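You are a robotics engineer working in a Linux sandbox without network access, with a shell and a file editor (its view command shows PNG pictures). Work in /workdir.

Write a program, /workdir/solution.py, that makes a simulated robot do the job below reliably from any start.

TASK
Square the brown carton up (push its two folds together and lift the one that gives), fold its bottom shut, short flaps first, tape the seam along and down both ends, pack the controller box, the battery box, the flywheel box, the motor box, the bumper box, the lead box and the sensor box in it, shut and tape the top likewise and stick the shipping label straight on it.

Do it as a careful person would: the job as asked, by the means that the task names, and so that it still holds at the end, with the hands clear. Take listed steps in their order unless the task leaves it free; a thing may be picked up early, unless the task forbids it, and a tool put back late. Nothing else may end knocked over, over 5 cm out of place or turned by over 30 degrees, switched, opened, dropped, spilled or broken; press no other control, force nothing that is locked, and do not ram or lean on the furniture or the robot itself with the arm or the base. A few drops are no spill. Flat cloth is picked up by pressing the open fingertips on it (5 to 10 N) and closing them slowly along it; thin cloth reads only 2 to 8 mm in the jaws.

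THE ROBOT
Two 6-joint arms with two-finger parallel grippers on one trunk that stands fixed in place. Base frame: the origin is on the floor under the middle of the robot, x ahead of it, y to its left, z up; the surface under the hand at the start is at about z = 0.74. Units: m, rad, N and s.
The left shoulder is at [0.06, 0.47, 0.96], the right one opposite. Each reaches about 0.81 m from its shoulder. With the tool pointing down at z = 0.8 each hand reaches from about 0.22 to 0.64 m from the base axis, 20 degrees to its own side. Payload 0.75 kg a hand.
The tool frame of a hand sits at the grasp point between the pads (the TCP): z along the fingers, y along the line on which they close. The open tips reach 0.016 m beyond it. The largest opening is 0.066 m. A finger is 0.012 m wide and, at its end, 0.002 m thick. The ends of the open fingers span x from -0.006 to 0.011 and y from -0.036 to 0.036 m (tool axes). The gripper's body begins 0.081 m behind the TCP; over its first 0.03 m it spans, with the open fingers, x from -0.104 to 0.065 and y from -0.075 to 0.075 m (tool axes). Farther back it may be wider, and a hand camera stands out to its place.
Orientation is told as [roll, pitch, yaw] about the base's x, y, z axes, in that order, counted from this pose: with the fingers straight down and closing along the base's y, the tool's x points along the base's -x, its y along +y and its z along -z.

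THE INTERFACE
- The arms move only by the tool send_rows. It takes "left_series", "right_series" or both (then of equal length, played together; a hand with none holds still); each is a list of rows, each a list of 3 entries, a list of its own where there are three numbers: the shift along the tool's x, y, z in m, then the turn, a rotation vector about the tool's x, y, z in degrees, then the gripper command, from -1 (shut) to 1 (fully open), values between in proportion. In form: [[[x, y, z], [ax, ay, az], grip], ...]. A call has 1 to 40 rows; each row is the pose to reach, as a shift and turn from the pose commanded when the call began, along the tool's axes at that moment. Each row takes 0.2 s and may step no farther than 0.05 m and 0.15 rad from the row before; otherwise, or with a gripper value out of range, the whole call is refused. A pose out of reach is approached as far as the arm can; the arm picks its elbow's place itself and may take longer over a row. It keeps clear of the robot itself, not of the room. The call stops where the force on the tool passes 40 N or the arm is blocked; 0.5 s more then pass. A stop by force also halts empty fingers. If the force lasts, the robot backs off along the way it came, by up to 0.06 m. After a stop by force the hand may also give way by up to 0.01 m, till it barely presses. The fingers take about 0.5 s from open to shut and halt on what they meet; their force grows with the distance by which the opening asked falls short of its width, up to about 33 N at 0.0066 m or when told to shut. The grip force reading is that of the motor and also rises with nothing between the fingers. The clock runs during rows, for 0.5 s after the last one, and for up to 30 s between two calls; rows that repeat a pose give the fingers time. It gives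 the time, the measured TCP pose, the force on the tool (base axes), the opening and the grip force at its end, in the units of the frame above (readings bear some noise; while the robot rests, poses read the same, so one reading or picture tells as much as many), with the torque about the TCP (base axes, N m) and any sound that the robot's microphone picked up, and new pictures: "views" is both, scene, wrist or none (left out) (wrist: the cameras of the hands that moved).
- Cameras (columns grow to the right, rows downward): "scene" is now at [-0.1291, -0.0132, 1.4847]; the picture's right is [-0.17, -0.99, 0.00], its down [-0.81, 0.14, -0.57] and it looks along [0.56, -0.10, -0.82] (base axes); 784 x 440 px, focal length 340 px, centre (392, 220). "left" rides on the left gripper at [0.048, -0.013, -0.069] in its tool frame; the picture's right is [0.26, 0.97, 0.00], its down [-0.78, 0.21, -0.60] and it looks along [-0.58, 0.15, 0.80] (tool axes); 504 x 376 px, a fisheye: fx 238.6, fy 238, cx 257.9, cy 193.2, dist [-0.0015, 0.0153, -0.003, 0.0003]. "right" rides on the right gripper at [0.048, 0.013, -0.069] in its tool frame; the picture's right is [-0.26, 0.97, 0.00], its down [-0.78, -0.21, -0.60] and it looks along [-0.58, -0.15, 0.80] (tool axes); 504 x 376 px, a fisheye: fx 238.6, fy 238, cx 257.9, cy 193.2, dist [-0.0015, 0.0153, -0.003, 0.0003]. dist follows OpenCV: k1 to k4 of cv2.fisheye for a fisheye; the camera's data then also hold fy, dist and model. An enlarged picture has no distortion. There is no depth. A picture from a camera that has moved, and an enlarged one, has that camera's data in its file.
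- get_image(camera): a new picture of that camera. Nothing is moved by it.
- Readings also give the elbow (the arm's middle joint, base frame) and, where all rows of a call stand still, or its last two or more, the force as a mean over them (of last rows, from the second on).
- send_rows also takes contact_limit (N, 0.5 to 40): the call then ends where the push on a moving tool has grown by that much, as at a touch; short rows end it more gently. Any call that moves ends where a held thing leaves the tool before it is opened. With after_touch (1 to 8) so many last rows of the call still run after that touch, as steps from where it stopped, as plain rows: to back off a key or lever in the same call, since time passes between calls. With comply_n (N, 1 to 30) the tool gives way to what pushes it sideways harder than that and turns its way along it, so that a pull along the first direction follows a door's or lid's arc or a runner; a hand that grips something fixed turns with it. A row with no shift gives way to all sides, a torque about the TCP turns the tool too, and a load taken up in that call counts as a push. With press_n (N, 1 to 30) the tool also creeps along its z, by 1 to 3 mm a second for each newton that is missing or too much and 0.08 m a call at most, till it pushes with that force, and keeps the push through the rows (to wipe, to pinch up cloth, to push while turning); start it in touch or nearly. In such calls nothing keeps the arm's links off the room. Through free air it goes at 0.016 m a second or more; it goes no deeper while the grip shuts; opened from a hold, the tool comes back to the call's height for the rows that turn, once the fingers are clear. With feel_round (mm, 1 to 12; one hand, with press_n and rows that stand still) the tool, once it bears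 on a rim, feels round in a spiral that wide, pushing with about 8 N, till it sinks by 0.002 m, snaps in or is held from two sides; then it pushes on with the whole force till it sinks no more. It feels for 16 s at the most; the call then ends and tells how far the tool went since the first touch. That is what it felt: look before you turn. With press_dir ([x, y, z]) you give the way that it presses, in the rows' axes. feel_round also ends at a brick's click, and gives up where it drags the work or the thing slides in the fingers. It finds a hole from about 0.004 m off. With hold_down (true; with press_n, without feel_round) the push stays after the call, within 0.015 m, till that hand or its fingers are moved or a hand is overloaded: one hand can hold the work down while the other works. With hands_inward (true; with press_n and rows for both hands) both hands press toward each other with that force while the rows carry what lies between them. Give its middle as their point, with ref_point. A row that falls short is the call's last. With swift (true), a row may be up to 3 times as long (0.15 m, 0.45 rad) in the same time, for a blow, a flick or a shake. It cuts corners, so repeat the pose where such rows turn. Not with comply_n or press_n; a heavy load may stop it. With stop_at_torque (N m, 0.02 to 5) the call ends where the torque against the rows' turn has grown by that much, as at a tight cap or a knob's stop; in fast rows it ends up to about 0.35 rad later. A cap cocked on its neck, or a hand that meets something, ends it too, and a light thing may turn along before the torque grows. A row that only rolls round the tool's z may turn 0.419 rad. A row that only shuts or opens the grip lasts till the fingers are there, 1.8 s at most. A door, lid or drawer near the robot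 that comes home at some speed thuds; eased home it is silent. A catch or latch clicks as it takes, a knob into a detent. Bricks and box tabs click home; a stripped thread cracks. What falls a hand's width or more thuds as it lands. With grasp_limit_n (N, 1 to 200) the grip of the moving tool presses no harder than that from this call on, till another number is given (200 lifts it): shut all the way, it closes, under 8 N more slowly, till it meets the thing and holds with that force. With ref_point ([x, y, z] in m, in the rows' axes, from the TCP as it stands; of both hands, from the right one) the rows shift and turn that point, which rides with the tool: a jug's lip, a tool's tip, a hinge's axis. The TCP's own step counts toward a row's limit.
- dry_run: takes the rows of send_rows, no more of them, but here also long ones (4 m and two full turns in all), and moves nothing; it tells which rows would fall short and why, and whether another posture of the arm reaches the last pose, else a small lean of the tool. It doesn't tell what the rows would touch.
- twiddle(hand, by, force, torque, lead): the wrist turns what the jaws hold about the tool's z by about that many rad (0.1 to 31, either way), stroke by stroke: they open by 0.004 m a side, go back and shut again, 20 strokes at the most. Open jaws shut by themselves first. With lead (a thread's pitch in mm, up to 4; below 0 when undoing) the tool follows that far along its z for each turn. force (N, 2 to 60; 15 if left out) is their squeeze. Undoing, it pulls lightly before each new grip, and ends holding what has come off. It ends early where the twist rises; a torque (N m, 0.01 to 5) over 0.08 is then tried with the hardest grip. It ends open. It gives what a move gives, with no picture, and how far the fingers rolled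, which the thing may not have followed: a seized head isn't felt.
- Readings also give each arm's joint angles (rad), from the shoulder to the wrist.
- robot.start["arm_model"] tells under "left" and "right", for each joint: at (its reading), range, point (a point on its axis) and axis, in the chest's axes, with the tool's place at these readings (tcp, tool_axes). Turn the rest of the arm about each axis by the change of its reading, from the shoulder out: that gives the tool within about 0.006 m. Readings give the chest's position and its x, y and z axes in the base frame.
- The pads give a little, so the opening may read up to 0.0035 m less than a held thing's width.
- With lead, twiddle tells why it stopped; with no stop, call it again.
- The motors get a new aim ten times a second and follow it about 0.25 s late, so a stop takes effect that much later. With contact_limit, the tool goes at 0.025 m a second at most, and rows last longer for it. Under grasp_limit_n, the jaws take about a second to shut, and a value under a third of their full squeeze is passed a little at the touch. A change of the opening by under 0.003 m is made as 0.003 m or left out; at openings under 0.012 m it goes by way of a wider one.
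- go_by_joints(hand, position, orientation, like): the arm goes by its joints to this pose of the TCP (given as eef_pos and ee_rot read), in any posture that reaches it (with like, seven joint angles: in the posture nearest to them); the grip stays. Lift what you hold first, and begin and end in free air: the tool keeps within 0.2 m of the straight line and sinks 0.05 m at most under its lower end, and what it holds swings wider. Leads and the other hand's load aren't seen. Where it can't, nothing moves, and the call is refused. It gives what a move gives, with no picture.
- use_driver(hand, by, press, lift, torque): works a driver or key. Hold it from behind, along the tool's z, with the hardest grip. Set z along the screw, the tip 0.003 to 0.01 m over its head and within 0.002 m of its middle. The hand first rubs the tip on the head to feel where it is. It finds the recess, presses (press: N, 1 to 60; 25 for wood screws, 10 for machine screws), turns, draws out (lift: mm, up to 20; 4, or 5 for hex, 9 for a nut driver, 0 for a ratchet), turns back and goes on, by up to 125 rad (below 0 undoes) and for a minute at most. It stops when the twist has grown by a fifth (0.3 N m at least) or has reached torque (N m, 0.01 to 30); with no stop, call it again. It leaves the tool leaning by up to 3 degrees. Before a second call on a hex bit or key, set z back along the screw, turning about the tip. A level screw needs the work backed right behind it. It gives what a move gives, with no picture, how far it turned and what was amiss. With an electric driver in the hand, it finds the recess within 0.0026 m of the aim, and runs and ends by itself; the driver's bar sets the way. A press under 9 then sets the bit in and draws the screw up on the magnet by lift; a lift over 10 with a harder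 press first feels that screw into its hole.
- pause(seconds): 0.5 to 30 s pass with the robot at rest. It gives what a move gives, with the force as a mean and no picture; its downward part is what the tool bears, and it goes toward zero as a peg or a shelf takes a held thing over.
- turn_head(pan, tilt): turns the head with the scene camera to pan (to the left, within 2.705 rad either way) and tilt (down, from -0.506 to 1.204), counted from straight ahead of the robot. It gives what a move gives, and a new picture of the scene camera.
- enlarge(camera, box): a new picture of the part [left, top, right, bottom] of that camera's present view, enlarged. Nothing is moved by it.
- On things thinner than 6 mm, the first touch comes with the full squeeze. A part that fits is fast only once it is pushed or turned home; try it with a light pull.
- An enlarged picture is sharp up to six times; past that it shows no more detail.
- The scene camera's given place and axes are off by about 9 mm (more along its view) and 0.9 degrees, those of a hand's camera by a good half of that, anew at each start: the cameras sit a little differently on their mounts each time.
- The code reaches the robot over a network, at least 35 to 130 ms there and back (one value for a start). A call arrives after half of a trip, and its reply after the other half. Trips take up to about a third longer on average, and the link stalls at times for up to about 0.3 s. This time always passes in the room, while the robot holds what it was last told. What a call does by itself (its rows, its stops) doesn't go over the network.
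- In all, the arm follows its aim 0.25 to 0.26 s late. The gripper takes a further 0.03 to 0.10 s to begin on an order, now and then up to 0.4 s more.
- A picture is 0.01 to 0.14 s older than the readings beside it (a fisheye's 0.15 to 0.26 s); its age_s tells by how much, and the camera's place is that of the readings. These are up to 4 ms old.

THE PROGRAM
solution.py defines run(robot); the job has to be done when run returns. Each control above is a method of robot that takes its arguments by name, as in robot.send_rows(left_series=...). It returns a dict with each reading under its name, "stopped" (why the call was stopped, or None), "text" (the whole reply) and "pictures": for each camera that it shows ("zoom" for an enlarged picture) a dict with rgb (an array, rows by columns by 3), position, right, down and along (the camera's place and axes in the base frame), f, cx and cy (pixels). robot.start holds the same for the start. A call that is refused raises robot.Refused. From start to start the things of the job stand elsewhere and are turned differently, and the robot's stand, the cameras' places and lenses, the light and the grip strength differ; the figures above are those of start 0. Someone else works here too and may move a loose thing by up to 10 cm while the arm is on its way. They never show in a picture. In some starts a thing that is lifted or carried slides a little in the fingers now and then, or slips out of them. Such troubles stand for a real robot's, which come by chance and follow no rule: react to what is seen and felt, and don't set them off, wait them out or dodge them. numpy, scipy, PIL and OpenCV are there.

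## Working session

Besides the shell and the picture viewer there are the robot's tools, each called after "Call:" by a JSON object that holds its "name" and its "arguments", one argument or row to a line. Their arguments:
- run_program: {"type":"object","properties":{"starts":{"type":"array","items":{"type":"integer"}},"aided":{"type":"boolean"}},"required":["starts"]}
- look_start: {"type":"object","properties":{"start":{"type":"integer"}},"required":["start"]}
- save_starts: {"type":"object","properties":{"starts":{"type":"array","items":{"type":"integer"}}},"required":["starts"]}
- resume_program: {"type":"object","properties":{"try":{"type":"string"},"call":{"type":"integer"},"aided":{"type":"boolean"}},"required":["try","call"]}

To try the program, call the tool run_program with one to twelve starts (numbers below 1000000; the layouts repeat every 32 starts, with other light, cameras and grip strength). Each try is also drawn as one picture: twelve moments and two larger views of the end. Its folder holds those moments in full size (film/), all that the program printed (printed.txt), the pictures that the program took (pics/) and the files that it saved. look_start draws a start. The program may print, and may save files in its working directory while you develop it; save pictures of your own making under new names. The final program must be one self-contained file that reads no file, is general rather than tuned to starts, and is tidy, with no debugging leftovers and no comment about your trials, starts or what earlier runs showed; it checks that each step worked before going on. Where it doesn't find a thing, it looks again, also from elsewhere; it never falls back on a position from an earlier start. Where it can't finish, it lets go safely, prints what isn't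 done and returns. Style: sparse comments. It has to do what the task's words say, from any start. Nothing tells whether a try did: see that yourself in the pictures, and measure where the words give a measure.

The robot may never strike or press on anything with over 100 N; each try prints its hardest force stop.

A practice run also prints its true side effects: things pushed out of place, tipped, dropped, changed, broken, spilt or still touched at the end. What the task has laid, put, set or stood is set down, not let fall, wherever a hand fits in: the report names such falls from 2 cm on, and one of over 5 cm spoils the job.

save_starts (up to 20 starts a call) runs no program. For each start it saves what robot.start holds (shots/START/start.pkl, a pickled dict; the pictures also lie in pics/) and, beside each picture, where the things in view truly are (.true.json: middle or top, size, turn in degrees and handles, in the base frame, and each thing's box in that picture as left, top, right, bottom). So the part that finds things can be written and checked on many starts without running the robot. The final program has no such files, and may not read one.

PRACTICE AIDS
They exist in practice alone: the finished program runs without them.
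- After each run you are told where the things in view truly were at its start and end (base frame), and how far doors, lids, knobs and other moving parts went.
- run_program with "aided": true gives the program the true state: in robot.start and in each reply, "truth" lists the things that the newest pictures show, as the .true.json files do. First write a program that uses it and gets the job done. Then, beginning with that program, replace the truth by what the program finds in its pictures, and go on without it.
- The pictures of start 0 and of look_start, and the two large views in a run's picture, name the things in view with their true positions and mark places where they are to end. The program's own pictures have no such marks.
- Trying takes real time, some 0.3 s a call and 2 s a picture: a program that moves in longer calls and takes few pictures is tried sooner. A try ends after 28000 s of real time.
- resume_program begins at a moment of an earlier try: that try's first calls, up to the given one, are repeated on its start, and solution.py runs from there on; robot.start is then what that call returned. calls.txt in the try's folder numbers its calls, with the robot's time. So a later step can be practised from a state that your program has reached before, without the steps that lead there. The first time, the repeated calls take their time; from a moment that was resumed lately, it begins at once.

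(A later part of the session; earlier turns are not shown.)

```bash
cd /workdir && cat src/paths.py src/job.py
```

```text
# ------------------------------------------------------------------ where the hands go on the carton

def leant(toward, degrees, twist=0):
    """Tool axes with the wrist and the tool's x leaning toward a level direction."""
    return frame(leaning(toward, degrees), x=toward) @ rot_z(rad(twist))


def sliding(h, places, lean, twist):
    """Fingertips on top of the flat carton, which they take through these places."""
    def pose(centre, yaw, up=0.0, force=0.0):
        outward = SIDE[h] * heading(yaw)
        return tip_at(centre + 0.12 * outward + (0.014 + up) * EZ, leant(outward, lean, twist), 0.04, -force * EZ)

    return [pose(*places[0], 0.07), pose(*places[0], 0.01), *(pose(*place, 0, 9) for place in places), pose(*places[-1]), pose(*places[-1], 0.05)]


def at_fold(h, fold, u, squeeze, lift=0.0, up=0.0):
    """A shut hand at its fold of the flat carton; `fold` is the left one."""
    if h == "left":
        return tip_at(fold + (squeeze / 2 - 0.004) * u + up * EZ, leant(-u, 27), SHUT)
    return tip_at(fold + (0.42 - squeeze / 2) * u + (0.002 + lift + up) * EZ, leant(-u, 10), SHUT)


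def at_corner(h, foot, u, shear):
    """The left hand behind the tube's foot, the right one over its raised corner."""
    squeeze = np.interp(shear, (25, 60, 90, 100), (0.016, 0.008, 0.008, 0))
    if h == "left":
        return tip_at(foot + 0.003 * EZ + (squeeze / 2 - 0.006) * u, leant(-u, np.interp(shear, (35, 90), (27, 50))), SHUT)
    up = u * np.cos(rad(shear)) + EZ * np.sin(rad(shear))
    R = leant(-u, np.interp(shear, (30, 90, 115), (10, 27, 38)))
    down = np.interp(shear, (70, 97), (0, 0.012)) * unit(up + EZ)
    return tip_at(foot + (0.244 - squeeze / 2) * u + 0.17 * up + 0.008 * EZ + R @ vec(-0.011, 0, 0.014) - down, R, SHUT)


def raising(h, fold, u, first, slide):
    """Poses that take the tube from one angle to square, while its foot slides."""
    shears = np.linspace(first, 90, 8)
    return [at_corner(h, fold + u * slide * (shear - first + 20) / (110 - first), u, shear) for shear in shears]


def standing_up(h, centre, yaw, shear, far, goal, pitch, most):
    """Pinching the near short flaps and tipping the lying carton over its far edge: approach, turn, and leaving."""
    height = np.interp(pitch, (15, 35), (0.058, 0.04))
    ahead = heading(yaw + wrap(goal.axis - yaw, 180) + 90)
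    start, end = centre + far * heading(yaw + 90), goal.centre - 0.089 * ahead

    def pose(share, turn, rise, back=0.0, gap=SHUT):
        u = heading(yaw + share * wrap(goal.axis - yaw, 180))
        v = np.cross(EZ, u)
        grip = (SIDE[h] * 0.122 + (height + 0.085) / np.tan(rad(shear))) * u - (far + 0.112) * v + (0.089 + height) * EZ
        dip = rad(pitch + min(turn, most))
        R = frame(v * np.cos(dip) - EZ * np.sin(dip), y=-u)
        return Pose(start + (end - start) * share + rise * EZ + expm(-u * rad(turn)) @ grip - back * R[:, 2], R, gap)

    lifted = [pose(share, share * most, 0.016) for share in np.linspace(0, 1, 9)]
    return ([pose(0, 0, 0.02, 0.06, 0.055), pose(0, 0, 0.005, 0.045, 0.055), pose(0, 0, 0, 0, 0.055)],
            lifted + [pose(1, most, 0), pose(1, 90, -0.002)], [pose(1, 90, 0, 0.02, 0.045), pose(1, 90, 0, 0.05, 0.045).moved(-0.03 * ahead)])


def short_flap(h, carton, angle, steep=0, reach=0.062, off=0.001):
    side = LEFT if h == "left" else RIGHT
    lean = np.interp(angle, (0, 60, 90, 150), (50, 35, 25, 6)) + steep
    return tip_at(carton.on_flap(side, angle, reach, off), leant(carton.out(side), lean, 180), SHUT)


def long_flap(h, carton, angle, skew, lean, off=0.001):
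    """The left hand on the far long flap, the right one on the near one."""
    side, along = (FAR, 0.05) if h == "left" else (NEAR, 0.015)
    R = leant(carton.out(side + skew + (h == "left") * angle / 6), lean + np.interp(angle, (0, 90), (8, 0)))
    return tip_at(carton.on_flap(side, angle, 0.064, off) + along * carton.out(LEFT), R, SHUT if h == "left" else 0.04)


def straddling(carton, up=0.0):
    """The open left hand with a finger on either long flap."""
    return tip_at(carton.at(0.07, 0, 0.007 + up), leant(carton.out(-15), 45), OPEN)


def dragging(carton, centre, axis, first, last, flip):
    """Pinching the near long flap and taking it along; the hand leans in the flap's plane."""
    def pinch(share, up, gap):
        there = Carton(carton.centre + share * (centre - carton.centre), carton.axis + share * (axis - carton.axis), carton.rim)
        R = frame(leaning(there.out(LEFT), first + share * (last - first)), y=flip * there.out(NEAR))
        return Pose(there.at(0, 0.087, 0.066 + up), R, gap)

    return [pinch(0, 0.05, 0.055), pinch(0, 0, 0.055), *(pinch(k, 0.001, SHUT) for k in np.linspace(0, 1, 5)), pinch(1, 0.06, 0.045)]


# The gun's frame: x along its handle to the nose, z up as it lies, the origin in the handle's middle.
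GUN_TOOL = leant(-EX, 36)
GUN_GRIP = vec(0.04, 0, -0.012) - 0.01 * GUN_TOOL[:, 2]
ROLLER = vec(0.232, -0.031, 0)
GUN_BALLS = np.array([(-0.045, 0, 0, 0.022), (0.19, -0.012, 0, 0.03), (0.222, -0.025, 0, 0.026)]
                     + [(*p[:2], 0, 0.034) for p in disc(0.125, 0.023, 0.027, (0,))[::4]])


def in_hand(points):
    return (points - GUN_GRIP) @ GUN_TOOL


GUN_LOAD = np.c_[in_hand(GUN_BALLS[:, :3]), GUN_BALLS[:, 3]], 4.5, in_hand(vec(0.11, 0.012, 0)), in_hand(ROLLER)


def gun_path(centre, yaw, raised):
    """Down to the lying gun and up again; with the nose raised over the table, the wrist stays bent."""
    axes = rot_z(rad(yaw))
    return [Pose(centre + (0.029 + up) * EZ + axes @ GUN_GRIP, axes @ rot_y(-rad(raised) * up / 0.12) @ GUN_TOOL, 0.056)
            for up in (0.12, 0.045, 0.02, 0, 0.12)]


def rolling(carton, along, up, tilt, inward=0.0, down=0.0, twist=0.0):
    """The gun over the seam: its roller's place, its handle's angle from the axis, its push, and its twist in the jaws."""
    t, w = carton.out(LEFT), carton.out(NEAR)
    axes = frame(w, x=-t * np.cos(rad(tilt)) - EZ * np.sin(rad(tilt)))
    push = -np.sign(along) * inward * t - down * EZ
    return Pose(carton.at(along, 0, up) + 0.0014 * push + axes @ rot_z(-rad(twist)) @ (GUN_GRIP - ROLLER), axes @ GUN_TOOL, SHUT, push)


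def tape_on(carton, slant):
    """To the right wall, up it, over its edge, and on to the seam's middle. The gun pushes as nearly lengthwise as the table allows."""
    wall = [(-0.138, up, min(180 - slant, 123 + 480 * (carton.rim + up))) for up in np.linspace(-0.042, 0.002, 5)]
    return ([(-0.17, 0.0, 140), (-0.162, *wall[0][1:])], wall, [(-0.134, 0.02, 150), (-0.124, 0.028, 125), (-0.111, 0.028, 100)],
            [(-0.111, 0.016, 100), (-0.02, 0.016, 102), (-0.02, 0.05, 100)])


def tape_off(carton, slant):
    """With the wrist turned over: the rest of the seam, round the left edge, down the wall, and away till the tape is cut."""
    return ([(-0.02, 0.05, 60), (-0.024, 0.016, 62), (0.113, 0.016, 72)],
            [(0.13, 0.026, 50), (0.152, 0.012, slant + 10), (0.156, -0.011, slant)],
            [(0.138, -0.011 - down, slant + 250 * down) for down in np.linspace(0, 0.038, 5)],
            [(0.16, -0.04, slant + 14), (0.18, 0.0, 45), (0.15, 0.1, 60)])


def steadying(carton, up=0.0):
    """The shut left hand on the far long flap, out of the gun's way."""
    return tip_at(carton.at(0.03, -0.062, 0.009 + up), leant(carton.out(-50), 47), SHUT)


def making_way(carton):
    return [straddling(carton, 0.02), steadying(carton, 0.015), steadying(carton)]


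def laying_down(h, carton, centre, axis, lean, twist, first):
    """A pad on either end wall, beside the near wall: lifted there, the carton tips over by its own weight."""
    start = carton.at(0, 0.069) * (1, 1, 0)

    def pose(share, height, roll, off=0.0, force=24.0):
        along = heading(carton.axis + share * (axis - carton.axis))
        outward = -SIDE[h] * along
        R = expm(along * rad(first + roll)) @ leant(outward, lean, twist)
        pad = start + share * (centre - start) * (1, 1, 0) + (TABLE + height) * EZ + (0.124 + off) * outward
        return tip_at(pad - np.sign(R[:, 1] @ outward) * OPEN / 2 * R[:, 1], R, OPEN, -force * outward)

    return ([pose(0, 0.185, 0, 0.06, 0), pose(0, 0.153, 0, 0.02, 0)], [pose(0, 0.153, 0, 0, 0), pose(0, 0.153, 0)],
            [pose(0, 0.17, 0), pose(0.15, 0.2, 0), pose(0.4, 0.232, 0), pose(0.7, 0.235, 20), pose(1, 0.232, 40)],
            [pose(1, 0.156, 40), pose(1, 0.158, 40, 0.02, 0), pose(1, 0.19, 40, 0.06, 0)])


def stowing(carton, spot, lean, slide):
    """Down the carton's middle, where the hand has room, and only then along to the box's place."""
    down = box_grasp(spot, 0, lean, 0, slide)
    along = (down.p - carton.centre) @ carton.out(LEFT)

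    def pose(share, z, start_lean=12):
        at = down.p + (1 - share) * (0.004 - along) * carton.out(LEFT)
        return Pose(vec(*at[:2], z), leant(carton.out(LEFT), start_lean + share * (lean - start_lean)), down.gap)

    low = TABLE + (0.102 if along > 0 else 0.085)
    return [pose(0, TABLE + 0.24, 20), pose(0.1, TABLE + 0.16), pose(0.92, max(low, down.p[2] + 0.03)), down.moved(0.012 * EZ), down]


def wedging(carton):
    """The open right hand: one finger folds the right short flap, then both sink between the short flaps' edges."""
    R, t = leant(carton.out(NEAR), 15), carton.out(LEFT)
    fold = [carton.on_flap(RIGHT, angle, 0.066, 0.001) + OPEN / 2 * t for angle in range(0, 91, 10)]
    way = [carton.at(-0.125, 0, 0.11), carton.at(-0.115, 0, 0.064), *fold, carton.at(0, 0, -0.01), carton.at(0, 0, -0.028)]
    return [tip_at(p - 0.008 * carton.out(NEAR), R, OPEN) for p in way]


def pinning(carton):
    """The left hand folds the left short flap, in step with the wedge, and keeps it down from near its crease."""
    R = leant(carton.out(LEFT), 44)
    way = [carton.on_flap(LEFT, 0, 0.06, 0.045), carton.on_flap(LEFT, 0, 0.055, 0.015)]
    way += [carton.on_flap(LEFT, angle, np.interp(angle, (0, 105), (0.055, 0.038)), 0.002) for angle in np.linspace(0, 105, 10)]
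    return [tip_at(p, R, SHUT) for p in way + way[-1:] * 2]


def changing_flaps(h, carton, *how):
    """A hand's way from the short flaps to its long flap."""
    start = long_flap(h, carton, 0, *how, off=0.03)
    if h == "left":
        R = leant(carton.out(-20), 41)
        way = [tip_at(carton.at(0.145, 0, 0.065), R, SHUT), tip_at(carton.at(0.16, -0.125, 0.07), R, SHUT)]
    else:
        wedge = wedging(carton)[-1]
        way = [wedge.moved(-0.14 * wedge.R[:, 2]), start.moved(0.055 * EZ)]
    return way + [start]


def pinching(point, ahead, pitch, roll, gap=SHUT):
    """The right hand with one finger over the other, its tips at a point."""
    return tip_at(point, frame(leaning(-ahead, 90 - pitch), y=roll * EZ), gap)


def peeling(centre, yaw, pitch, roll):
    """To the label's free end, and up with it so that it peels off its backing."""
    ahead = heading(yaw + 90)
    return [pinching(centre + (0.075 + up) * EZ + (on - 0.045) * ahead, ahead, pitch, roll, gap) for on, up, gap in (
        (-0.05, 0.04, 0.03), (-0.03, 0.008, 0.03), (0, 0.005, 0.03), (0.008, 0.035, SHUT), (0.018, 0.075, SHUT), (0, 0.13, SHUT))]


LABEL_LOAD = [(x, 0, z, 0.032) for x in (-0.016, 0.016) for z in (0.035, 0.07, 0.1)]
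LABEL_OFF = -0.041


def label_profile(pitch, droop, up=0.0):
    """The held label from the side, with its free end where it belongs: that end, its bend, the fingertips, the held end."""
    end = vec(0.057, up)
    bend = end + 0.069 * heading(180 - droop)[:2]
    return [end, bend, bend + 0.028 * heading(180 - pitch)[:2], bend + 0.045 * heading(180 - pitch)[:2]]


def labelling(spot, axis, pitch, roll):
    """The hanging label's end comes down first, and the hand lays the rest down round it; then the way out."""
    ahead, droop = heading(axis), pitch + 13
    way = [label_profile(pitch, *k)[2] for k in ((droop, 0.05), (droop, 0.016), (droop, 0), (droop - 14, 0), (13, 0), (0, -0.001))]
    poses = [pinching(spot + along * ahead + up * EZ, ahead, pitch, roll) for along, up in way + [(-0.04, 0.013), (-0.085, 0.013), (-0.12, 0.07)]]
    return poses[:6], [pose.moved(gap=0.012) for pose in poses[6:]]


def dabbing(carton, along, up=0.0, gap=0.034):
    """The left hand's fingertips on the label, one to either side of its middle line."""
    return tip_at(carton.at(along, LABEL_OFF, 0.008 + up), leant(carton.out(-10), 45), gap)


# ------------------------------------------------------------------ the job

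BODY = vec(0.248, 0.178, 0.109)
STATIONS = {"open": (vec(0.395, -0.11, 0), -92), "stand": (vec(0.35, -0.05, 0), 105), "bottom": (vec(0.385, -0.13, 0), 132),
            "turn": (vec(0.45, -0.05, 0), 95), "pack": (vec(0.375, -0.03, 0), 122), "top": (vec(0.365, -0.165, 0), 129)}

STACKS = ((-0.07, 26, 0.024), (0.007, 8, 0.0), (0.078, -14, -0.02))  # place on the carton's axis; the hand's lean and offset there
STACK_OF = dict(zip(BOXES, (0, 0, 1, 1, 2, 2, 1)))
FLOOR = TABLE + 0.006


def on_table(centre, yaw, size):
    return Block((*centre[:2], TABLE + size[2] / 2), yaw, size)


def across(box, turn):
    """The width of a box between jaws that are turned so far from its length."""
    return box.size[1 - int(round(turn / 90)) % 2]


def span(box, turn, roll):
    """The widest that jaws can close on a box which they meet askew."""
    skew = rad(abs(wrap(turn, 90)))
    return across(box, turn) / np.cos(skew) / np.cos(rad(roll)) + 0.014 * np.tan(skew)


def box_grasp(box, turn, lean, roll=0, slide=0.0):
    """The open hand round a box, its x turned from the box's length, its wrist leaning that way."""
    way = heading(box.yaw + turn)
    R = expm(way * rad(roll)) @ frame(leaning(way, lean), x=way)
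    pad = box.centre + slide * way
    lowest = 0.005 + 0.01 * np.cos(rad(lean)) + 0.008 * abs(np.sin(rad(lean))) + 0.015 * abs(np.sin(rad(roll)))
    pad[2] = max(pad[2], box.top - box.size[2] + lowest)
    return Pose(pad - 0.006 * R[:, 2], R, min(OPEN, span(box, turn, roll) + 0.024))


def jaws(box):
    return Block(box.centre, box.yaw, (0.03, box.size[1] + 0.052, 0.1))


def pick_path(box, *how):
    grasp = box_grasp(box, *how)
    return [grasp.moved(0.025 * EZ - 0.055 * grasp.R[:, 2]), grasp.moved(0.028 * EZ), grasp, grasp.moved(0.06 * EZ)]


def put_path(box, *how):
    grasp = box_grasp(box, *how)
    return [grasp.moved(0.06 * EZ), grasp]


class Job:
    def __init__(self, robot):
        self.rig = Rig(robot)
        self.things = self.rig.things
        self.eyes = self.edges = self.flat = self.tube = self.carton = self.label = None
        self.gun = self.gun_home = self.gun_width = None
        self.far = 0.1365

    # -------------------------------------------------------------- looking

    def calibrate(self):
        rig = self.rig
        self.things["leaflet"] = Block((0.92, 0, 0.9), 0, (0.4, 0.7, 0.4))
        self.things["clutter"] = Block((0.55, 0, 0.78), 0, (0.7, 1.4, 0.08))
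        rig.rest(*HANDS)
        eyes = self.eyes = Eyes(rig)
        for _ in range(3):
            centre, yaw, _ = eyes.scene().find_flat()
            frame_points = on_table(centre, yaw, (0.47, 0.33, 0.01)).corners()
            shots = [("scene", None, eyes.scene(frame_points))]
            centre, yaw, _ = shots[0][2].find_flat(centre, yaw)
            for h in HANDS:
                views = []
                for q in eyes.viewpoints(h, centre, 8):
                    rig.travel(h, q)
                    views.append((h, eyes.hand(h), rig.joints(h)))
                rig.rest(h)
                eyes.white[h] = np.median([view.white for _, view, _ in views], 0)
                shots += [(h, q, View(view.picture, view.position, view.axes, eyes.white[h])) for _, view, q in views]
            pickle.dump(([(h, q, v.picture) for h, q, v in shots], eyes.whole, rig.robot.truth), open("cal.dat", "wb"))  #D
            (centre, yaw), shares = eyes.calibrate(shots, centre, yaw)
            now = eyes.scene(frame_points).find_flat(centre, yaw)
            if np.median(shares) > 0.4 and now[2] > 0.5 and norm(now[0] - centre) < 0.004:
                self.flat = now[:2]
                del self.things["clutter"]
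                return
        raise Failed("the cameras cannot be calibrated on the flat carton")

    def floor_at(self, point):
        return TABLE + 0.011 * ("flat" in self.things and self.things["flat"].distance(vec(*point[:2], TABLE + 0.005)) < 0)

    def spot_box(self, view, name, near=None):
        box, share = view.find_box(name, near, TABLE if near is None else self.floor_at(near))
        if near is None and box and self.floor_at(box.centre) > TABLE:
            box, share = view.find_box(name, box.centre, self.floor_at(box.centre))
        cmp_box(self.rig, name, box, share, near is not None)  #D
        if share > 0.5:
            self.things[name] = box
        return share > 0.5

    def survey(self):
        """Finds the table's edges and all the things of the job."""
        eyes = self.eyes
        self.edges = eyes.scene().find_table()
        left = eyes.scene(cuboid((0.24, 0.72), (-0.2, self.edges[1]), (TABLE,)))
        right = eyes.scene(cuboid((0.26, 0.8), (-0.66, 0.0), (TABLE, TABLE + 0.08)))
        self.note_flat(eyes.scene(on_table(*self.flat, (0.6, 0.46, 0.01)).corners()))
        for name in BOXES:
            if not self.spot_box(left, name) and not self.spot_box(right, name):
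                self.seek_box(name)
        self.note_gun(right)
        self.note_label(right)
        cmp_all(self)  #D

    def note_flat(self, view):
        centre, yaw, share = view.find_flat()
        if share < 0.45:
            raise Failed("the flat carton is not to be seen")
        self.flat, self.things["flat"] = (centre, yaw), on_table(centre, yaw, (0.41, 0.273, 0.012))

    def note_gun(self, view):
        centre, yaw, share = view.find_gun()
        if share > 0.4:
            self.gun = centre, yaw
            self.things["handle"] = on_table(centre, yaw, (0.13, 0.024, 0.046))
            self.things["roll"] = on_table(centre + rot_z(rad(yaw)) @ vec(0.155, 0.013, 0), yaw, (0.175, 0.115, 0.06))
        return share > 0.4

    def note_label(self, view):
        centre, yaw, share = view.find_label(self.label)
        if share > 0.5:
            self.label = centre, yaw
            self.things["feeder"] = on_table(centre + 0.013 * heading(yaw + 90), yaw, (0.135, 0.155, 0.085))
        return share > 0.5

    def seek_box(self, name):
        """Looks for a box all over the table, with the arms out of the way."""
        self.rig.rest(*HANDS)
        for y in (0.3, -0.05, -0.4):
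            if self.spot_box(self.eyes.scene(cuboid((0.22, 0.75), (y - 0.33, y + 0.33), (TABLE,))), name):
                return
        raise Failed(f"the {name} box is not to be seen")

    # -------------------------------------------------------------- boxes

    def grasps(self, h, name, askew=False):
        box = self.things[name]
        tilts = list(itertools.product((0, -15, 15, -30, 30), (0, -12, 12))) if askew else [(0, 0)]
        options = [(turn + skew, lean, roll) for turn in (0, 90, 180, 270) for skew, roll in tilts
                   for lean in (-30, -20, -10, 0, 10, 20, 30, 38, 45) if span(box, turn + skew, roll) < 0.0605]
        return self.rig.ranked(h, lambda *how: pick_path(box, *how), options, ignore=(name, "flat", "leaflet", OTHER[h]),
                               cost=lambda turn, lean, roll: 0.015 * abs(wrap(turn, 90)) + 0.003 * abs(lean) + 0.03 * abs(roll))

    def packing_grasps(self, name, box):
        """Grasps with which the left hand can put this box on its stack."""
        _, lean, slide = STACKS[STACK_OF[name]]
        width = max(k for k in box.size[:2] if k < 0.0605)
        options = [(turn, lean + more, 0, slide) for turn in (0, 90, 180, 270) for more in (0, -3, 3) if across(box, turn) == width]
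        return self.rig.ranked("left", lambda *how: pick_path(box, *how), options, ignore=(name, "leaflet", "right"),
                               cost=lambda turn, tilt, *_: 0.03 * abs(tilt - lean))

    def holds(self, h, box, how):
        return across(box, how[0]) - 0.006 < self.rig.width(h) < span(box, how[0], how[2]) + 0.003

    def take(self, h, name, how, q):
        """Takes a box up; False if it is no longer where it was, or not in the jaws."""
        rig, planned = self.rig, self.things[name]
        rig.grip(**{h: box_grasp(planned, *how).gap})
        rig.travel(h, q)
        seen = self.spot_box(self.eyes.hand(h), name, planned.centre)
        box = self.things[name]
        turned = wrap(box.yaw - planned.yaw, 90 if box.size[0] == box.size[1] else 180)
        if not seen or box.size[2] != planned.size[2] or abs(turned) > 15:
            self.seek_box(name)
            return False
        box = Block(box.centre, planned.yaw + turned, box.size)
        _, above, grasp, lifted = pick_path(box, *how)
        rig.move(**{h: above}, shift=0.012)
        rig.settle(h)
        if rig.move(**{h: grasp}, shift=0.007):
            rig.grip(3, **{h: SHUT})
        cmp_grasp(rig, h, name, box, how)  #D
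        width = across(box, how[0])
        holds = self.holds(h, box, how)
        rig.move(**{h: lifted.moved(gap=SHUT) if holds else [rig.aim(h).moved(gap=grasp.gap), lifted]}, shift=0.012)
        if not (holds and self.holds(h, box, how)):
            self.seek_box(name)
            return False
        length = box.size[:2].sum() - width
        middles = [box.centre + k * (length - width) / 2 * heading(box.yaw + how[0]) for k in (-1, 1)]
        rig.arm[h].carry([(*(p - grasp.p) @ grasp.R, 0.55 * width) for p in middles], weight=0.8)
        self.things[name] = Block((0, 0, -1), 0, (length, width, box.size[2]))
        return True

    def put(self, h, name, spot, how, q):
        """Sets the box in the hand down; False if it was lost on the way."""
        rig = self.rig
        above, down = put_path(spot, 0, *how[1:])
        rig.travel(h, q, pace=0.8)
        holds = rig.width(h) > spot.size[1] - 0.008
        if holds:
            rig.move(**{h: down.moved(0.012 * EZ, SHUT)}, shift=0.012)
            rig.settle(h)
            rig.move(**{h: down.moved(-0.002 * EZ, SHUT)}, shift=0.004)
            holds = rig.width(h) > spot.size[1] - 0.008
        rig.arm[h].carry()
        rig.grip(2, **{h: down.gap})
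        rig.move(**{h: above}, shift=0.012)
        self.things[name] = spot
        cmp_box(rig, name, spot, 1, "put")  #D
        if not holds:
            self.seek_box(name)
        return holds

    def shift_box(self, h, name, spots, askew=False):
        """Moves a box to the first of the spots (centre, yaw) that suits; False if there is none."""
        box, rig = self.things[name], self.rig
        others = [self.things[k] for k in BOXES if k != name]
        for how, q in self.grasps(h, name, askew)[:6]:
            width = across(box, how[0])
            size = vec(box.size[:2].sum() - width, width, box.size[2])
            for centre, yaw in spots:
                spot = Block((*centre[:2], self.floor_at(centre) + size[2] / 2), yaw, size)
                if any(min(jaws(spot).gap(b), jaws(b).gap(spot)) < 0 or spot.gap(b) < 0.012 for b in others):
                    continue
                score, there = rig.rate(h, put_path(spot, 0, *how[1:]), ignore=(name, "flat", OTHER[h]))
                if score > 1.6:
                    log("shift", name, h, how, spot.centre, yaw)  #D
                    rig.rest(OTHER[h])
                    if self.take(h, name, how, q):
                        self.put(h, name, spot, how, there)
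                    return True
        return False

    def flat_way(self):
        """The places through which the flat carton goes to where it is opened, with room for a hand beside the gun."""
        (start, yaw), (goal, turned) = self.flat, STATIONS["open"]
        tools = [self.things[k] for k in ("handle", "roll", "feeder") if k in self.things]
        goal = goal + TABLE * EZ
        while any(min(tool.gap(on_table(goal, turned, (0.43, 0.29, 0))), tool.gap(on_table(goal + 0.205 * heading(turned), turned, (0.1, 0.11, 0)))) < 0 for tool in tools):
            goal = goal + 0.005 * EY
        y = max(start[1], goal[1])
        return [(start, yaw), (vec(start[0], y, TABLE), yaw), (vec(goal[0], y, TABLE), turned), (goal, turned)]

    def work_room(self):
        """The parts of the table that the carton and the hands will need."""
        way = self.flat_way()
        centre, yaw = way[-1]
        return ([on_table(centre - 0.25 * heading(yaw), yaw, (0.12, 0.15, 0.1))] + [on_table(*place, (0.43, 0.3, 0.1)) for place in way]
                + [on_table(at, axis, BODY + (0.07, 0.07, 0)) for name, (at, axis) in STATIONS.items() if name != "open"])

    def parking(self, name, room):
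        """Spots outside the room, those with the most space round them and in easy reach first."""
        (near, left), spots = self.edges, []
        others = [self.things[k] for k in BOXES if k != name]
        for centre in cuboid(np.arange(near + 0.05, 0.62, 0.015), np.arange(0.12, min(left - 0.04, 0.58), 0.015), (0,)):
            for yaw in (0, 90):
                spot = on_table(centre, yaw, self.things[name].size)
                rim = min(left - spot.corners()[:, 1].max(), spot.corners()[:, 0].min() - near)
                if rim > 0.018 and min(spot.gap(b) for b in room) > 0.005:
                    reach = norm(centre[:2] - shoulder("left")[:2])
                    cost = (0.4 * max(reach - 0.42, 0) - 0.1 * centre[1] - min(rim, 0.045)
                            - min(0.04, *(spot.gap(b) for b in others)) + 0.01 * (yaw > 0))
                    spots += [(cost, centre, yaw), (cost, centre, yaw + 180)]
        return [spot[1:] for spot in sorted(spots, key=lambda spot: spot[0])]

    def clear(self):
        """Moves the boxes out of the carton's way, to where the left hand can get them."""
        relay = [(vec(x, y, 0), yaw) for x, y in ((0.37, 0.0), (0.4, 0.02), (0.34, -0.03), (0.42, -0.03)) for yaw in range(0, 360, 30)]
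        for _ in range(30):
            room = self.work_room()
            astray = [k for k in BOXES if min(self.things[k].gap(b) for b in room) < 0 or not self.grasps("left", k)]
            if not astray:
                self.rig.rest(*HANDS)
                before = {k: self.things[k].centre for k in BOXES}
                self.survey()
                if all(norm(self.things[k].centre - before[k]) < 0.015 for k in BOXES):
                    return
                continue
            astray.sort(key=lambda k: (self.floor_at(self.things[k].centre) == TABLE, -self.things[k].centre[1]))
            beside = [k for k in BOXES if any(k != a and self.things[k].gap(self.things[a]) < 0.04 for a in astray)]
            if not (any(self.shift_box("left", k, self.parking(k, room)) for k in astray)
                    or any(self.shift_box(h, k, relay, askew) for askew in (False, True) for k in astray for h in HANDS[::-1])
                    or any(self.shift_box("left", k, self.parking(k, room)) for k in beside)):
                break
        raise Failed("the boxes cannot be cleared out of the way")
```

```bash
cd /workdir && sed -n 1,400p src/job2.py
```

```text
    # -------------------------------------------------------------- erecting the carton

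    def see_tube(self, shears):
        """Looks at the lying carton; True if it is where it was."""
        (centre, yaw, _), shape = self.tube, functools.partial(tube, far=self.far)
        view = self.eyes.scene(on_table(centre + 0.04 * heading(yaw), yaw, (0.56, 0.4, 0.2)).corners())
        shear, found, turned, share = view.find_card(shape, shears, centre, yaw)
        if len(shears) > 1 and shear > 2:
            shear, found, turned, share = view.find_card(shape, shear + np.arange(-9, 10, 3), found, turned)
        cmp_tube(self.rig, found, turned, shear, share)  #D
        if share < 0.35:
            raise Failed("the carton is not to be seen")
        self.tube = found, turned, shear
        reach = 0.17 * np.cos(rad(shear))
        self.things["flat"] = on_table(found + reach / 2 * heading(turned), turned, (0.244 + abs(reach), 0.273, 0.008 + 0.17 * np.sin(rad(shear))))
        return norm(found - centre) < 0.006 and abs(turned - yaw) < 3

    def slide_flat(self):
        rig = self.rig
        for _ in range(5):
            centre, yaw, _ = self.tube
            self.flat = centre + 0.085 * heading(yaw), yaw
            way = self.flat_way()
            off = way[-1][0] - self.flat[0]
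            if abs(off[0]) < 0.015 and -0.03 < off[1] < 0.007 and abs(way[-1][1] - yaw) < 4:
                return
            plans, goals = rig.agree(lambda h, *how: sliding(h, way, *how), [()], list(itertools.product((-10, 0, 10, 20, 30), (0, 180))),
                                     lambda lean, twist: 0.004 * abs(lean), ("flat",))
            paths = {h: sliding(h, way, *plans[h]) for h in HANDS}
            rig.enter(goals, 0.04)
            if self.see_tube((2,)):
                rig.both(lambda h: paths[h][1])
                rig.both(lambda h: paths[h][2:], shift=0.008, turn=0.04)
                self.tube = way[-1][0] - 0.085 * heading(way[-1][1]), way[-1][1], 2
            rig.rest(*HANDS)
            self.see_tube((2,))
        raise Failed("the flat carton cannot be brought to its place")

    def touch_table(self, poses):
        """Sets both hands down on the table; the heights at which they stop correct the arms' own."""
        rig = self.rig
        rig.both(lambda h: poses[h].moved(0.014 * EZ), shift=0.01)
        rig.settle(*HANDS)
        for h in HANDS:
            for depth in np.arange(-0.008, 0.02, 0.003):
                rig.move(**{h: poses[h].moved(-depth * EZ)}, shift=0.004)
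                if rig.lag(h)[2] < -0.004:
                    error = rig.pose(h).tip[2] - 0.011 * abs(poses[h].R[2, 0]) - TABLE
                    log("touch", h, round(error * 1000, 1), rig.lag(h), rig.force(h))  #D
                    rig.arm[h].base = rig.arm[h].base - error * EZ
                    break
        rig.both(lambda h: poses[h].moved(0.006 * EZ))

    def open_flat(self, fold, u, force):
        rig = self.rig
        self.touch_table({h: at_fold(h, fold, u, -0.022) for h in HANDS})
        rig.both(lambda h: [at_fold(h, fold, u, squeeze, lift) for squeeze, lift in ((-0.012, 0), (0.008, 0), (0.012, 0.022))], shift=0.004)
        for squeeze in np.arange(0.018, 0.09, 0.006):
            if not rig.both(lambda h: at_fold(h, fold, u, squeeze, 0.022), shift=0.004):
                return False
            apart = (rig.pose("right").tip - rig.pose("left").tip) @ u
            log(f"  squeeze {squeeze:.3f} apart {apart:.4f} F {rig.force('left') @ u:.0f} {rig.force('right') @ u:.0f} z {rig.pose('left').tip[2] - TABLE:.4f} {rig.pose('right').tip[2] - TABLE:.4f}", truth_of(rig, "back wall"))  #D
            if (rig.force("right") - rig.force("left")) @ u > 2 * force or apart < 0.4:
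                break
        return True

    def square(self):
        """Pushes the folds together, raises the one that gives, and bends the tube past square so that it stays."""
        rig = self.rig
        self.tube = self.flat[0] - 0.085 * heading(self.flat[1]), self.flat[1], 2
        for force in (24, 28, 24, 31, 21, 28, 0):
            self.see_tube((2, 20, 35, 50, 70, 90))
            if self.tube[2] < 10:
                self.slide_flat()
            centre, yaw, shear = self.tube
            if shear > 84:
                return
            u = heading(yaw)
            fold, first = centre - 0.12 * u, max(shear, 30)

            def path(h, slide):
                start = at_fold(h, fold, u, -0.022) if shear < 10 else at_corner(h, fold, u, shear).moved(SIDE[h] * 0.02 * u)
                bend = [at_corner(h, fold + slide * u, u, angle) for angle in range(100, 141, 10) if h == "right"]
                return [start.moved(0.05 * EZ), start.moved(0.004 * EZ)] + raising(h, fold, u, first, slide) + bend

            plans, goals = rig.agree(path, [(slide,) for slide in np.arange(0, 0.21, 0.03)], ignore=("flat", "table"),
                                     cost=lambda slide: 3 * abs((centre + slide * u)[1] + 0.06))
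            paths, foot = {h: path(h, *plans[h]) for h in HANDS}, fold + plans["left"][0] * u
            rig.enter(goals, SHUT)
            if not self.see_tube((shear,)):
                continue
            if self.open_flat(fold, u, force) if shear < 10 else rig.both(lambda h: paths[h][1], shift=0.01):
                rig.both(lambda h: paths[h][2:10], shift=0.008)
                tr(rig, "back wall")  #D
                rig.move(right=at_corner("right", foot, u, 97), shift=0.005)
                stop = rig.aim("left")
                rig.move(left=[stop.moved(0.002 * EZ - 0.03 * u), stop.moved(0.06 * EZ - 0.06 * u), stop.moved(0.2 * EZ - 0.16 * u)], shift=0.01)
                rig.move(right=paths["right"][10:], shift=0.008)
                rig.pause(5)
                tr(rig, "back wall"); rep(rig, "bent", "right")  #D
                rig.move(right=[at_corner("right", foot, u, angle).moved((0.008 + (130 - angle) * 0.0003) * EZ) for angle in range(130, 79, -10)], shift=0.01)
                self.tube = foot + 0.12 * u, yaw, 90
            rig.both(lambda h: [rig.pose(h).moved(SIDE[h] * 0.02 * u + up * EZ) for up in (0.01, 0.08)])
            self.things["flat"] = on_table(self.tube[0], yaw, (0.3, 0.273, 0.18 if self.tube[2] > 10 else 0.012))
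            rig.rest(*HANDS)
        raise Failed("the carton will not stay square")

    def see_carton(self, *states):
        """Looks at the standing carton, whose flaps are in one of the states; True if it is where it was."""
        was = self.carton
        view = self.eyes.scene(Block(was.at(), 0, (0.42, 0.56, 0.3)).corners())
        angles, centre, axis, share = view.find_card(was.shape, states or [was.angles], was.centre, was.axis)
        cmp_carton(self.rig, centre, axis, angles, share)  #D
        if share < 0.3:
            raise Failed("the carton is not to be seen")
        self.place(Carton(centre, axis, was.rim, angles))
        return norm(centre - was.centre) < 0.007 and abs(axis - was.axis) < 3

    def see_flaps(self):
        """Looks at how far the upper flaps are folded; gives the near one's angle."""
        self.see_carton(*((short, near, short, far) for short, near, far in (
            (0, 0, 0), (45, 0, 0), (70, 5, 5), (90, 0, 0), (87, 0, 50), (87, 50, 50), (87, 70, 70), (90, 90, 90))))
        return self.carton.angles[1]

    def place(self, carton):
        self.things.pop("flat", None)
        self.carton, self.things["carton"] = carton, carton.block()

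    def stand_up(self, rim=ON_FLAPS):
        """Takes the lying carton by its near short flaps and stands it up, with these on top."""
        rig, (at, axis) = self.rig, STATIONS["stand"]
        goal = Carton((max(at[0], self.edges[0] + 0.09), at[1]), axis, rim)
        ways = list(itertools.product((15, 22, 29, 36), (90, 82, 74, 66)))
        for _ in range(4):
            self.see_tube((self.tube[2],))
            plans, goals = rig.agree(lambda h, *how: sum(standing_up(h, *self.tube, self.far, goal, *how), []), ways,
                                     cost=lambda pitch, most: 0.004 * pitch - 0.015 * (most - 90), ignore=("flat",))
            paths = {h: standing_up(h, *self.tube, self.far, goal, *plans[h]) for h in HANDS}
            rig.enter(goals, 0.055)
            if not self.see_tube((self.tube[2],)):
                continue
            rig.both(lambda h: paths[h][0][1])
            rig.settle(*HANDS)
            if rig.both(lambda h: paths[h][0][2], shift=0.01):
                rig.grip(3, left=SHUT, right=SHUT)
            rep(rig, "pinch")  #D
            if all(0.0012 < rig.width(h) < 0.006 for h in HANDS):
                rig.both(lambda h: paths[h][1], shift=0.012)
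                rep(rig, "stood")  #D
                rig.grip(2, left=0.045, right=0.045)
                rig.both(lambda h: paths[h][2], shift=0.012)
                self.place(goal)
                rig.rest(*HANDS)
                self.see_carton()
                return
            rig.grip(2, left=0.055, right=0.055)
            rig.both(lambda h: paths[h][0][0], shift=0.012)
            rig.rest(*HANDS)
        raise Failed("the carton cannot be stood up")

    def drag(self, at, axis, within=0.012):
        """Slides the carton along by its near long flap."""
        rig = self.rig
        for _ in range(5):
            self.see_carton()
            carton = self.carton
            if norm((carton.centre - at)[:2]) < within and abs(carton.axis - axis) < 250 * within:
                return
            how, q = rig.choose("right", lambda *how: dragging(carton, at, axis, *how), ignore=("carton",),
                                options=itertools.product((-30, -15, 0, 15, 30), (-30, -15, 0, 15, 30), (1, -1)),
                                cost=lambda first, last, flip: 0.003 * (abs(first) + abs(last)) + 0.02 * abs(first - last))
            above, pinch, *way, clear = dragging(carton, at, axis, *how)
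            rig.enter({"right": q}, above.gap)
            if not self.see_carton():
                continue
            rig.settle("right")
            if rig.move(right=pinch, shift=0.01):
                rig.grip(3, right=SHUT)
            log("drag", how); rep(rig, "pinch", "right")  #D
            if 0.0012 < rig.width("right") < 0.006:
                rig.move(right=way, shift=0.008, turn=0.04)
                self.place(Carton(at, axis, carton.rim, carton.angles))
                above = clear
            rig.grip(2, right=above.gap)
            rig.move(right=above, shift=0.012)
            rig.rest("right")
        raise Failed("the carton cannot be brought to its place")

    # -------------------------------------------------------------- flaps

    def approach(self, build, own, cost=None):
        """Brings both hands to the start of their paths on the carton; gives each hand's option."""
        for _ in range(4):
            self.see_carton()
            plans, goals = self.rig.agree(lambda h, *how: build(h, self.carton, *how), [()], own, cost, ("carton",))
            self.rig.enter(goals, SHUT)
            if self.see_carton():
                return plans
        raise Failed("the carton does not stay in its place")

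    def crease_short_flaps(self, most):
        """Bends the empty carton's short flaps far inward, so that they spring back to level."""
        rig = self.rig

        def path(h, carton, steep):
            return ([short_flap(h, carton, 0, steep, off=0.045)] + [short_flap(h, carton, a, steep) for a in np.linspace(0, most, 16)])

        plans = self.approach(path, [(-5,), (0,), (5,)], lambda steep: 0.01 * abs(steep))
        paths = {h: path(h, self.carton, *plans[h]) for h in HANDS}
        rig.both(lambda h: paths[h][0])
        rig.settle(*HANDS)
        if rig.both(lambda h: paths[h][1:], shift=0.008):
            rig.pause(14)
        rep(rig, "creased"); tr(rig, "bottom flap")  #D
        rig.both(lambda h: paths[h][-2:7:-1] + [short_flap(h, self.carton, 45, *plans[h], reach=0.08, off=0.07)], shift=0.012)
        self.place(Carton(self.carton.centre, self.carton.axis, ON_FLAPS, (87, 0, 87, 0)))
        rig.rest(*HANDS)

    def turn_flaps(self, plans, first, last):
        """Folds long flaps, with each soft arm led ahead by as much as it trails; False if one jams."""
        rig, carton = self.rig, self.carton
        for angle in np.linspace(first, last, 1 + int(round((last - first) / 9))):
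            inward = {h: long_flap(h, carton, angle, *how, off=-1).p - long_flap(h, carton, angle, *how, off=0).p for h, how in plans.items()}
            lead = {h: max(rig.lag(h) @ inward[h], 0) for h in plans}
            log(f"  flap {angle:.0f} lead", {h: round(k * 1000) for h, k in lead.items()}, truth_of(rig, "front top flap" if carton.rim == UPRIGHT else "front bottom flap"), truth_of(rig, "back top flap" if carton.rim == UPRIGHT else "back bottom flap"))  #D
            if max(lead.values()) > 0.033 or not rig.move(**{h: long_flap(h, carton, angle, *plans[h], off=-lead[h]) for h in plans}, shift=0.006):
                return False
        return True

    def let_go(self):
        """Takes both hands off the flaps, up and outward."""
        rig = self.rig
        rig.both(lambda h: [rig.pose(h).moved(k * (0.5 * EZ - rig.pose(h).R[:, 2])) for k in (0.005, 0.07)], shift=0.01)
        rig.rest(*HANDS)
        return False

    def fold_long_flaps(self):
        """Shuts both long flaps and leaves the left hand on them; False if they jam."""
        rig = self.rig

        def path(h, carton, *how):
            return ([long_flap(h, carton, 0, *how, off=0.045)] + [long_flap(h, carton, a, *how, off=-0.02) for a in range(0, 91, 15)]
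                    + [straddling(carton, 0.01)] * (h == "left"))

        plans = self.approach(path, list(itertools.product((0, 15, 30, 45, 60), (41, 49))), lambda skew, lean: 0.004 * skew)
        rig.both(lambda h: long_flap(h, self.carton, 0, *plans[h], off=0.02))
        rig.settle(*HANDS)
        return self.hold_shut(plans) if self.turn_flaps(plans, 0, 90) else self.let_go()

    def hold_shut(self, plans):
        """The left hand takes over both long flaps, and the right one leaves."""
        rig = self.rig
        rep(rig, "long"); tr(rig, "flap")  #D
        rig.pause(6)
        rig.move(left=[long_flap("left", self.carton, 90, *plans["left"], off=0.005), straddling(self.carton, 0.01)], shift=0.008)
        rig.bear("left", straddling(self.carton), 12)
        heights = [rig.pose(h).tip[2] - self.carton.at()[2] for h in HANDS]
        rig.move(right=[long_flap("right", self.carton, 90, *plans["right"], off=k) for k in (0.012, 0.09)])
        self.place(Carton(self.carton.centre, self.carton.axis, self.carton.rim, CLOSED))
        rig.rest("right")
        rep(rig, "hold", "left")  #D
        log("heights", np.round(heights, 3))  #D
        self.see_carton()
        return max(heights) < 0.019 and rig.pose("left").tip[2] < self.carton.at()[2] + 0.019 or self.let_go()

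    def close_bottom(self):
        for most in (154, 160, 165):
            if self.see_flaps() < 30:
                self.drag(*STATIONS["stand"], 0.05)
                self.crease_short_flaps(most)
                self.drag(*self.taping_station("bottom"))
            if self.fold_long_flaps():
                return
        raise Failed("the bottom flaps will not shut")

    # -------------------------------------------------------------- tape

    def see_gun(self):
        view = self.eyes.scene(on_table(self.gun[0] + 0.08 * heading(self.gun[1]), 0, (0.5, 0.5, 0.06)).corners())
        was = self.gun
        if not self.note_gun(view):
            self.rig.rest("right")
            if not self.note_gun(self.eyes.scene(cuboid((0.22, 0.8), (-0.75, 0.1), (TABLE, TABLE + 0.08)))):
                raise Failed("the tape gun is not to be seen")
            return False
        cmp_gun(self.rig, *self.gun, 1)  #D
        return norm(self.gun[0] - was[0]) < 0.008 and abs(self.gun[1] - was[1]) < 5

    def rate_stroke(self, carton, stroke, slant):
        path = [rolling(carton, *place) for part in stroke(carton, slant) for place in part]
        return self.rig.rate("right", path, ("carton", "handle", "roll", "table", "left"), [int(stroke is tape_on)])

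    def can_tape(self, carton):
        rig, arm = self.rig, self.rig.arm["right"]
        self.things["carton"] = block = carton.block()
        if any(block.gap(thing) < 0.02 for name, thing in self.things.items() if name in ("handle", "roll", "feeder")):
            return False
        scores = [rig.rate("left", [straddling(carton)] + making_way(carton), ("carton", "right"))]
        arm.carry(*GUN_LOAD)
        scores += [self.rate_stroke(carton, tape_on, 30), self.rate_stroke(carton, tape_off, 20)]
        arm.carry()
        return min(score for score, _ in scores) > 1.65 and bool(self.gun_ways())

    def taping_station(self, name):
        """The place nearest to the usual one where the carton can be taped, with the gun and the feeder where they are."""
        self.see_gun()
        (at, axis), offs = STATIONS[name], cuboid(range(-2, 5), range(-2, 7), range(-2, 4))
        cartons = (Carton(at + 0.013 * off, axis + 3 * off[2], self.carton.rim, CLOSED) for off in sorted(offs, key=norm))
        found = next(filter(self.can_tape, cartons), None)
        self.place(self.carton)
        if found is None:
            raise Failed("there is no room for taping the carton")
        log("station", found.centre, found.axis)  #D
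        return found.centre, found.axis

    def holds_gun(self):
        return 0.017 < self.rig.width("right") < 0.032

    def gun_ways(self):
        return self.rig.ranked("right", lambda raised: gun_path(*self.gun, raised), [(0,), (10,), (20,), (30,)],
                               lambda raised: 0.002 * raised, ("handle", "roll", "table", "left"))

    def take_gun(self):
        rig = self.rig
        for _ in range(6):
            self.see_gun()
            ways = self.gun_ways()
            if not ways:
                break
            (raised,), q = ways[0]
            rig.enter({"right": q}, 0.056)
            centre, yaw = self.gun
            if not self.see_gun():
                continue
            start, above, _, grasp, lifted = gun_path(centre, yaw, raised)
            rig.move(right=above)
            rig.settle("right")
            if rig.move(right=grasp, shift=0.008):
                rig.grip(3, right=SHUT)
            rep(rig, "gun", "right")  #D
            if self.holds_gun():
                self.gun_home, self.gun_width = self.gun_home or (centre, yaw), rig.width("right")
                rig.arm["right"].carry(*GUN_LOAD)
                rig.move(right=lifted.moved(gap=SHUT), shift=0.012)
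                if self.holds_gun():
                    del self.things["handle"], self.things["roll"]
                    return
                self.hand_is_empty("right")
            else:
                rig.move(right=[grasp, start])
        raise Failed("the tape gun cannot be taken up")

    def hand_is_empty(self, h):
        self.rig.arm[h].carry()
        self.rig.grip(2, **{h: OPEN})
        self.rig.rest(h)

    def put_gun(self):
        """Lays the gun back where it was taken from; if it has slipped out, takes it up again first."""
        rig = self.rig
        for _ in range(4):
            if not self.holds_gun():
                self.hand_is_empty("right")
                self.take_gun()
            (raised,), q = rig.choose("right", lambda raised: gun_path(*self.gun_home, raised)[::-1], [(0,), (10,), (20,), (30,)],
                                      lambda raised: 0.002 * raised, ("table", "left"))
            start, above, near, grasp, _ = gun_path(*self.gun_home, raised)
            rig.travel("right", q, pace=0.7)
            rig.move(right=near.moved(gap=SHUT), shift=0.012)
            rig.settle("right")
            if self.holds_gun():
                rig.move(right=grasp.moved(0.001 * EZ, SHUT), shift=0.004)
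                rig.arm["right"].carry()
                rig.grip(2, right=SHUT)
                rig.grip(3, right=grasp.gap)
                rig.move(right=[above, start], shift=0.012)
                self.gun, self.gun_home = self.gun_home, None
                self.see_gun()
                rig.rest("right")
                return
        raise Failed("the tape gun cannot be laid back")

    def roll(self, along, up, tilt, inward=0.0, down=0.0):
        """Moves the roller; True if tape is heard to come off. The gun's twist in the jaws shows in their opening."""
        rig = self.rig
        self.gun_width = min(self.gun_width, rig.width("right"))
        twist = 0 if down else np.sign(along) * min(4000 * (rig.width("right") - self.gun_width), 15)
        pose = rolling(self.carton, along, up, tilt, inward, down, twist)
        moved = rig.move(right=pose.moved(self.droop * self.carton.out(NEAR), push=pose.push), shift=0.005, turn=0.03)
        rep_roller(self, twist, inward)  #D
        if not (moved and self.holds_gun()):
            raise Failed("the tape gun has caught or slipped")
        return "rip" in rig.heard

    def roll_wall(self, before, wall, after, insist):
        """Leans on an end wall till the tape takes, and goes along it a little harder; False if it gives up."""
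        for place in before:
            self.roll(*place)
        self.rig.settle("right", within=0.003, tries=2)
```

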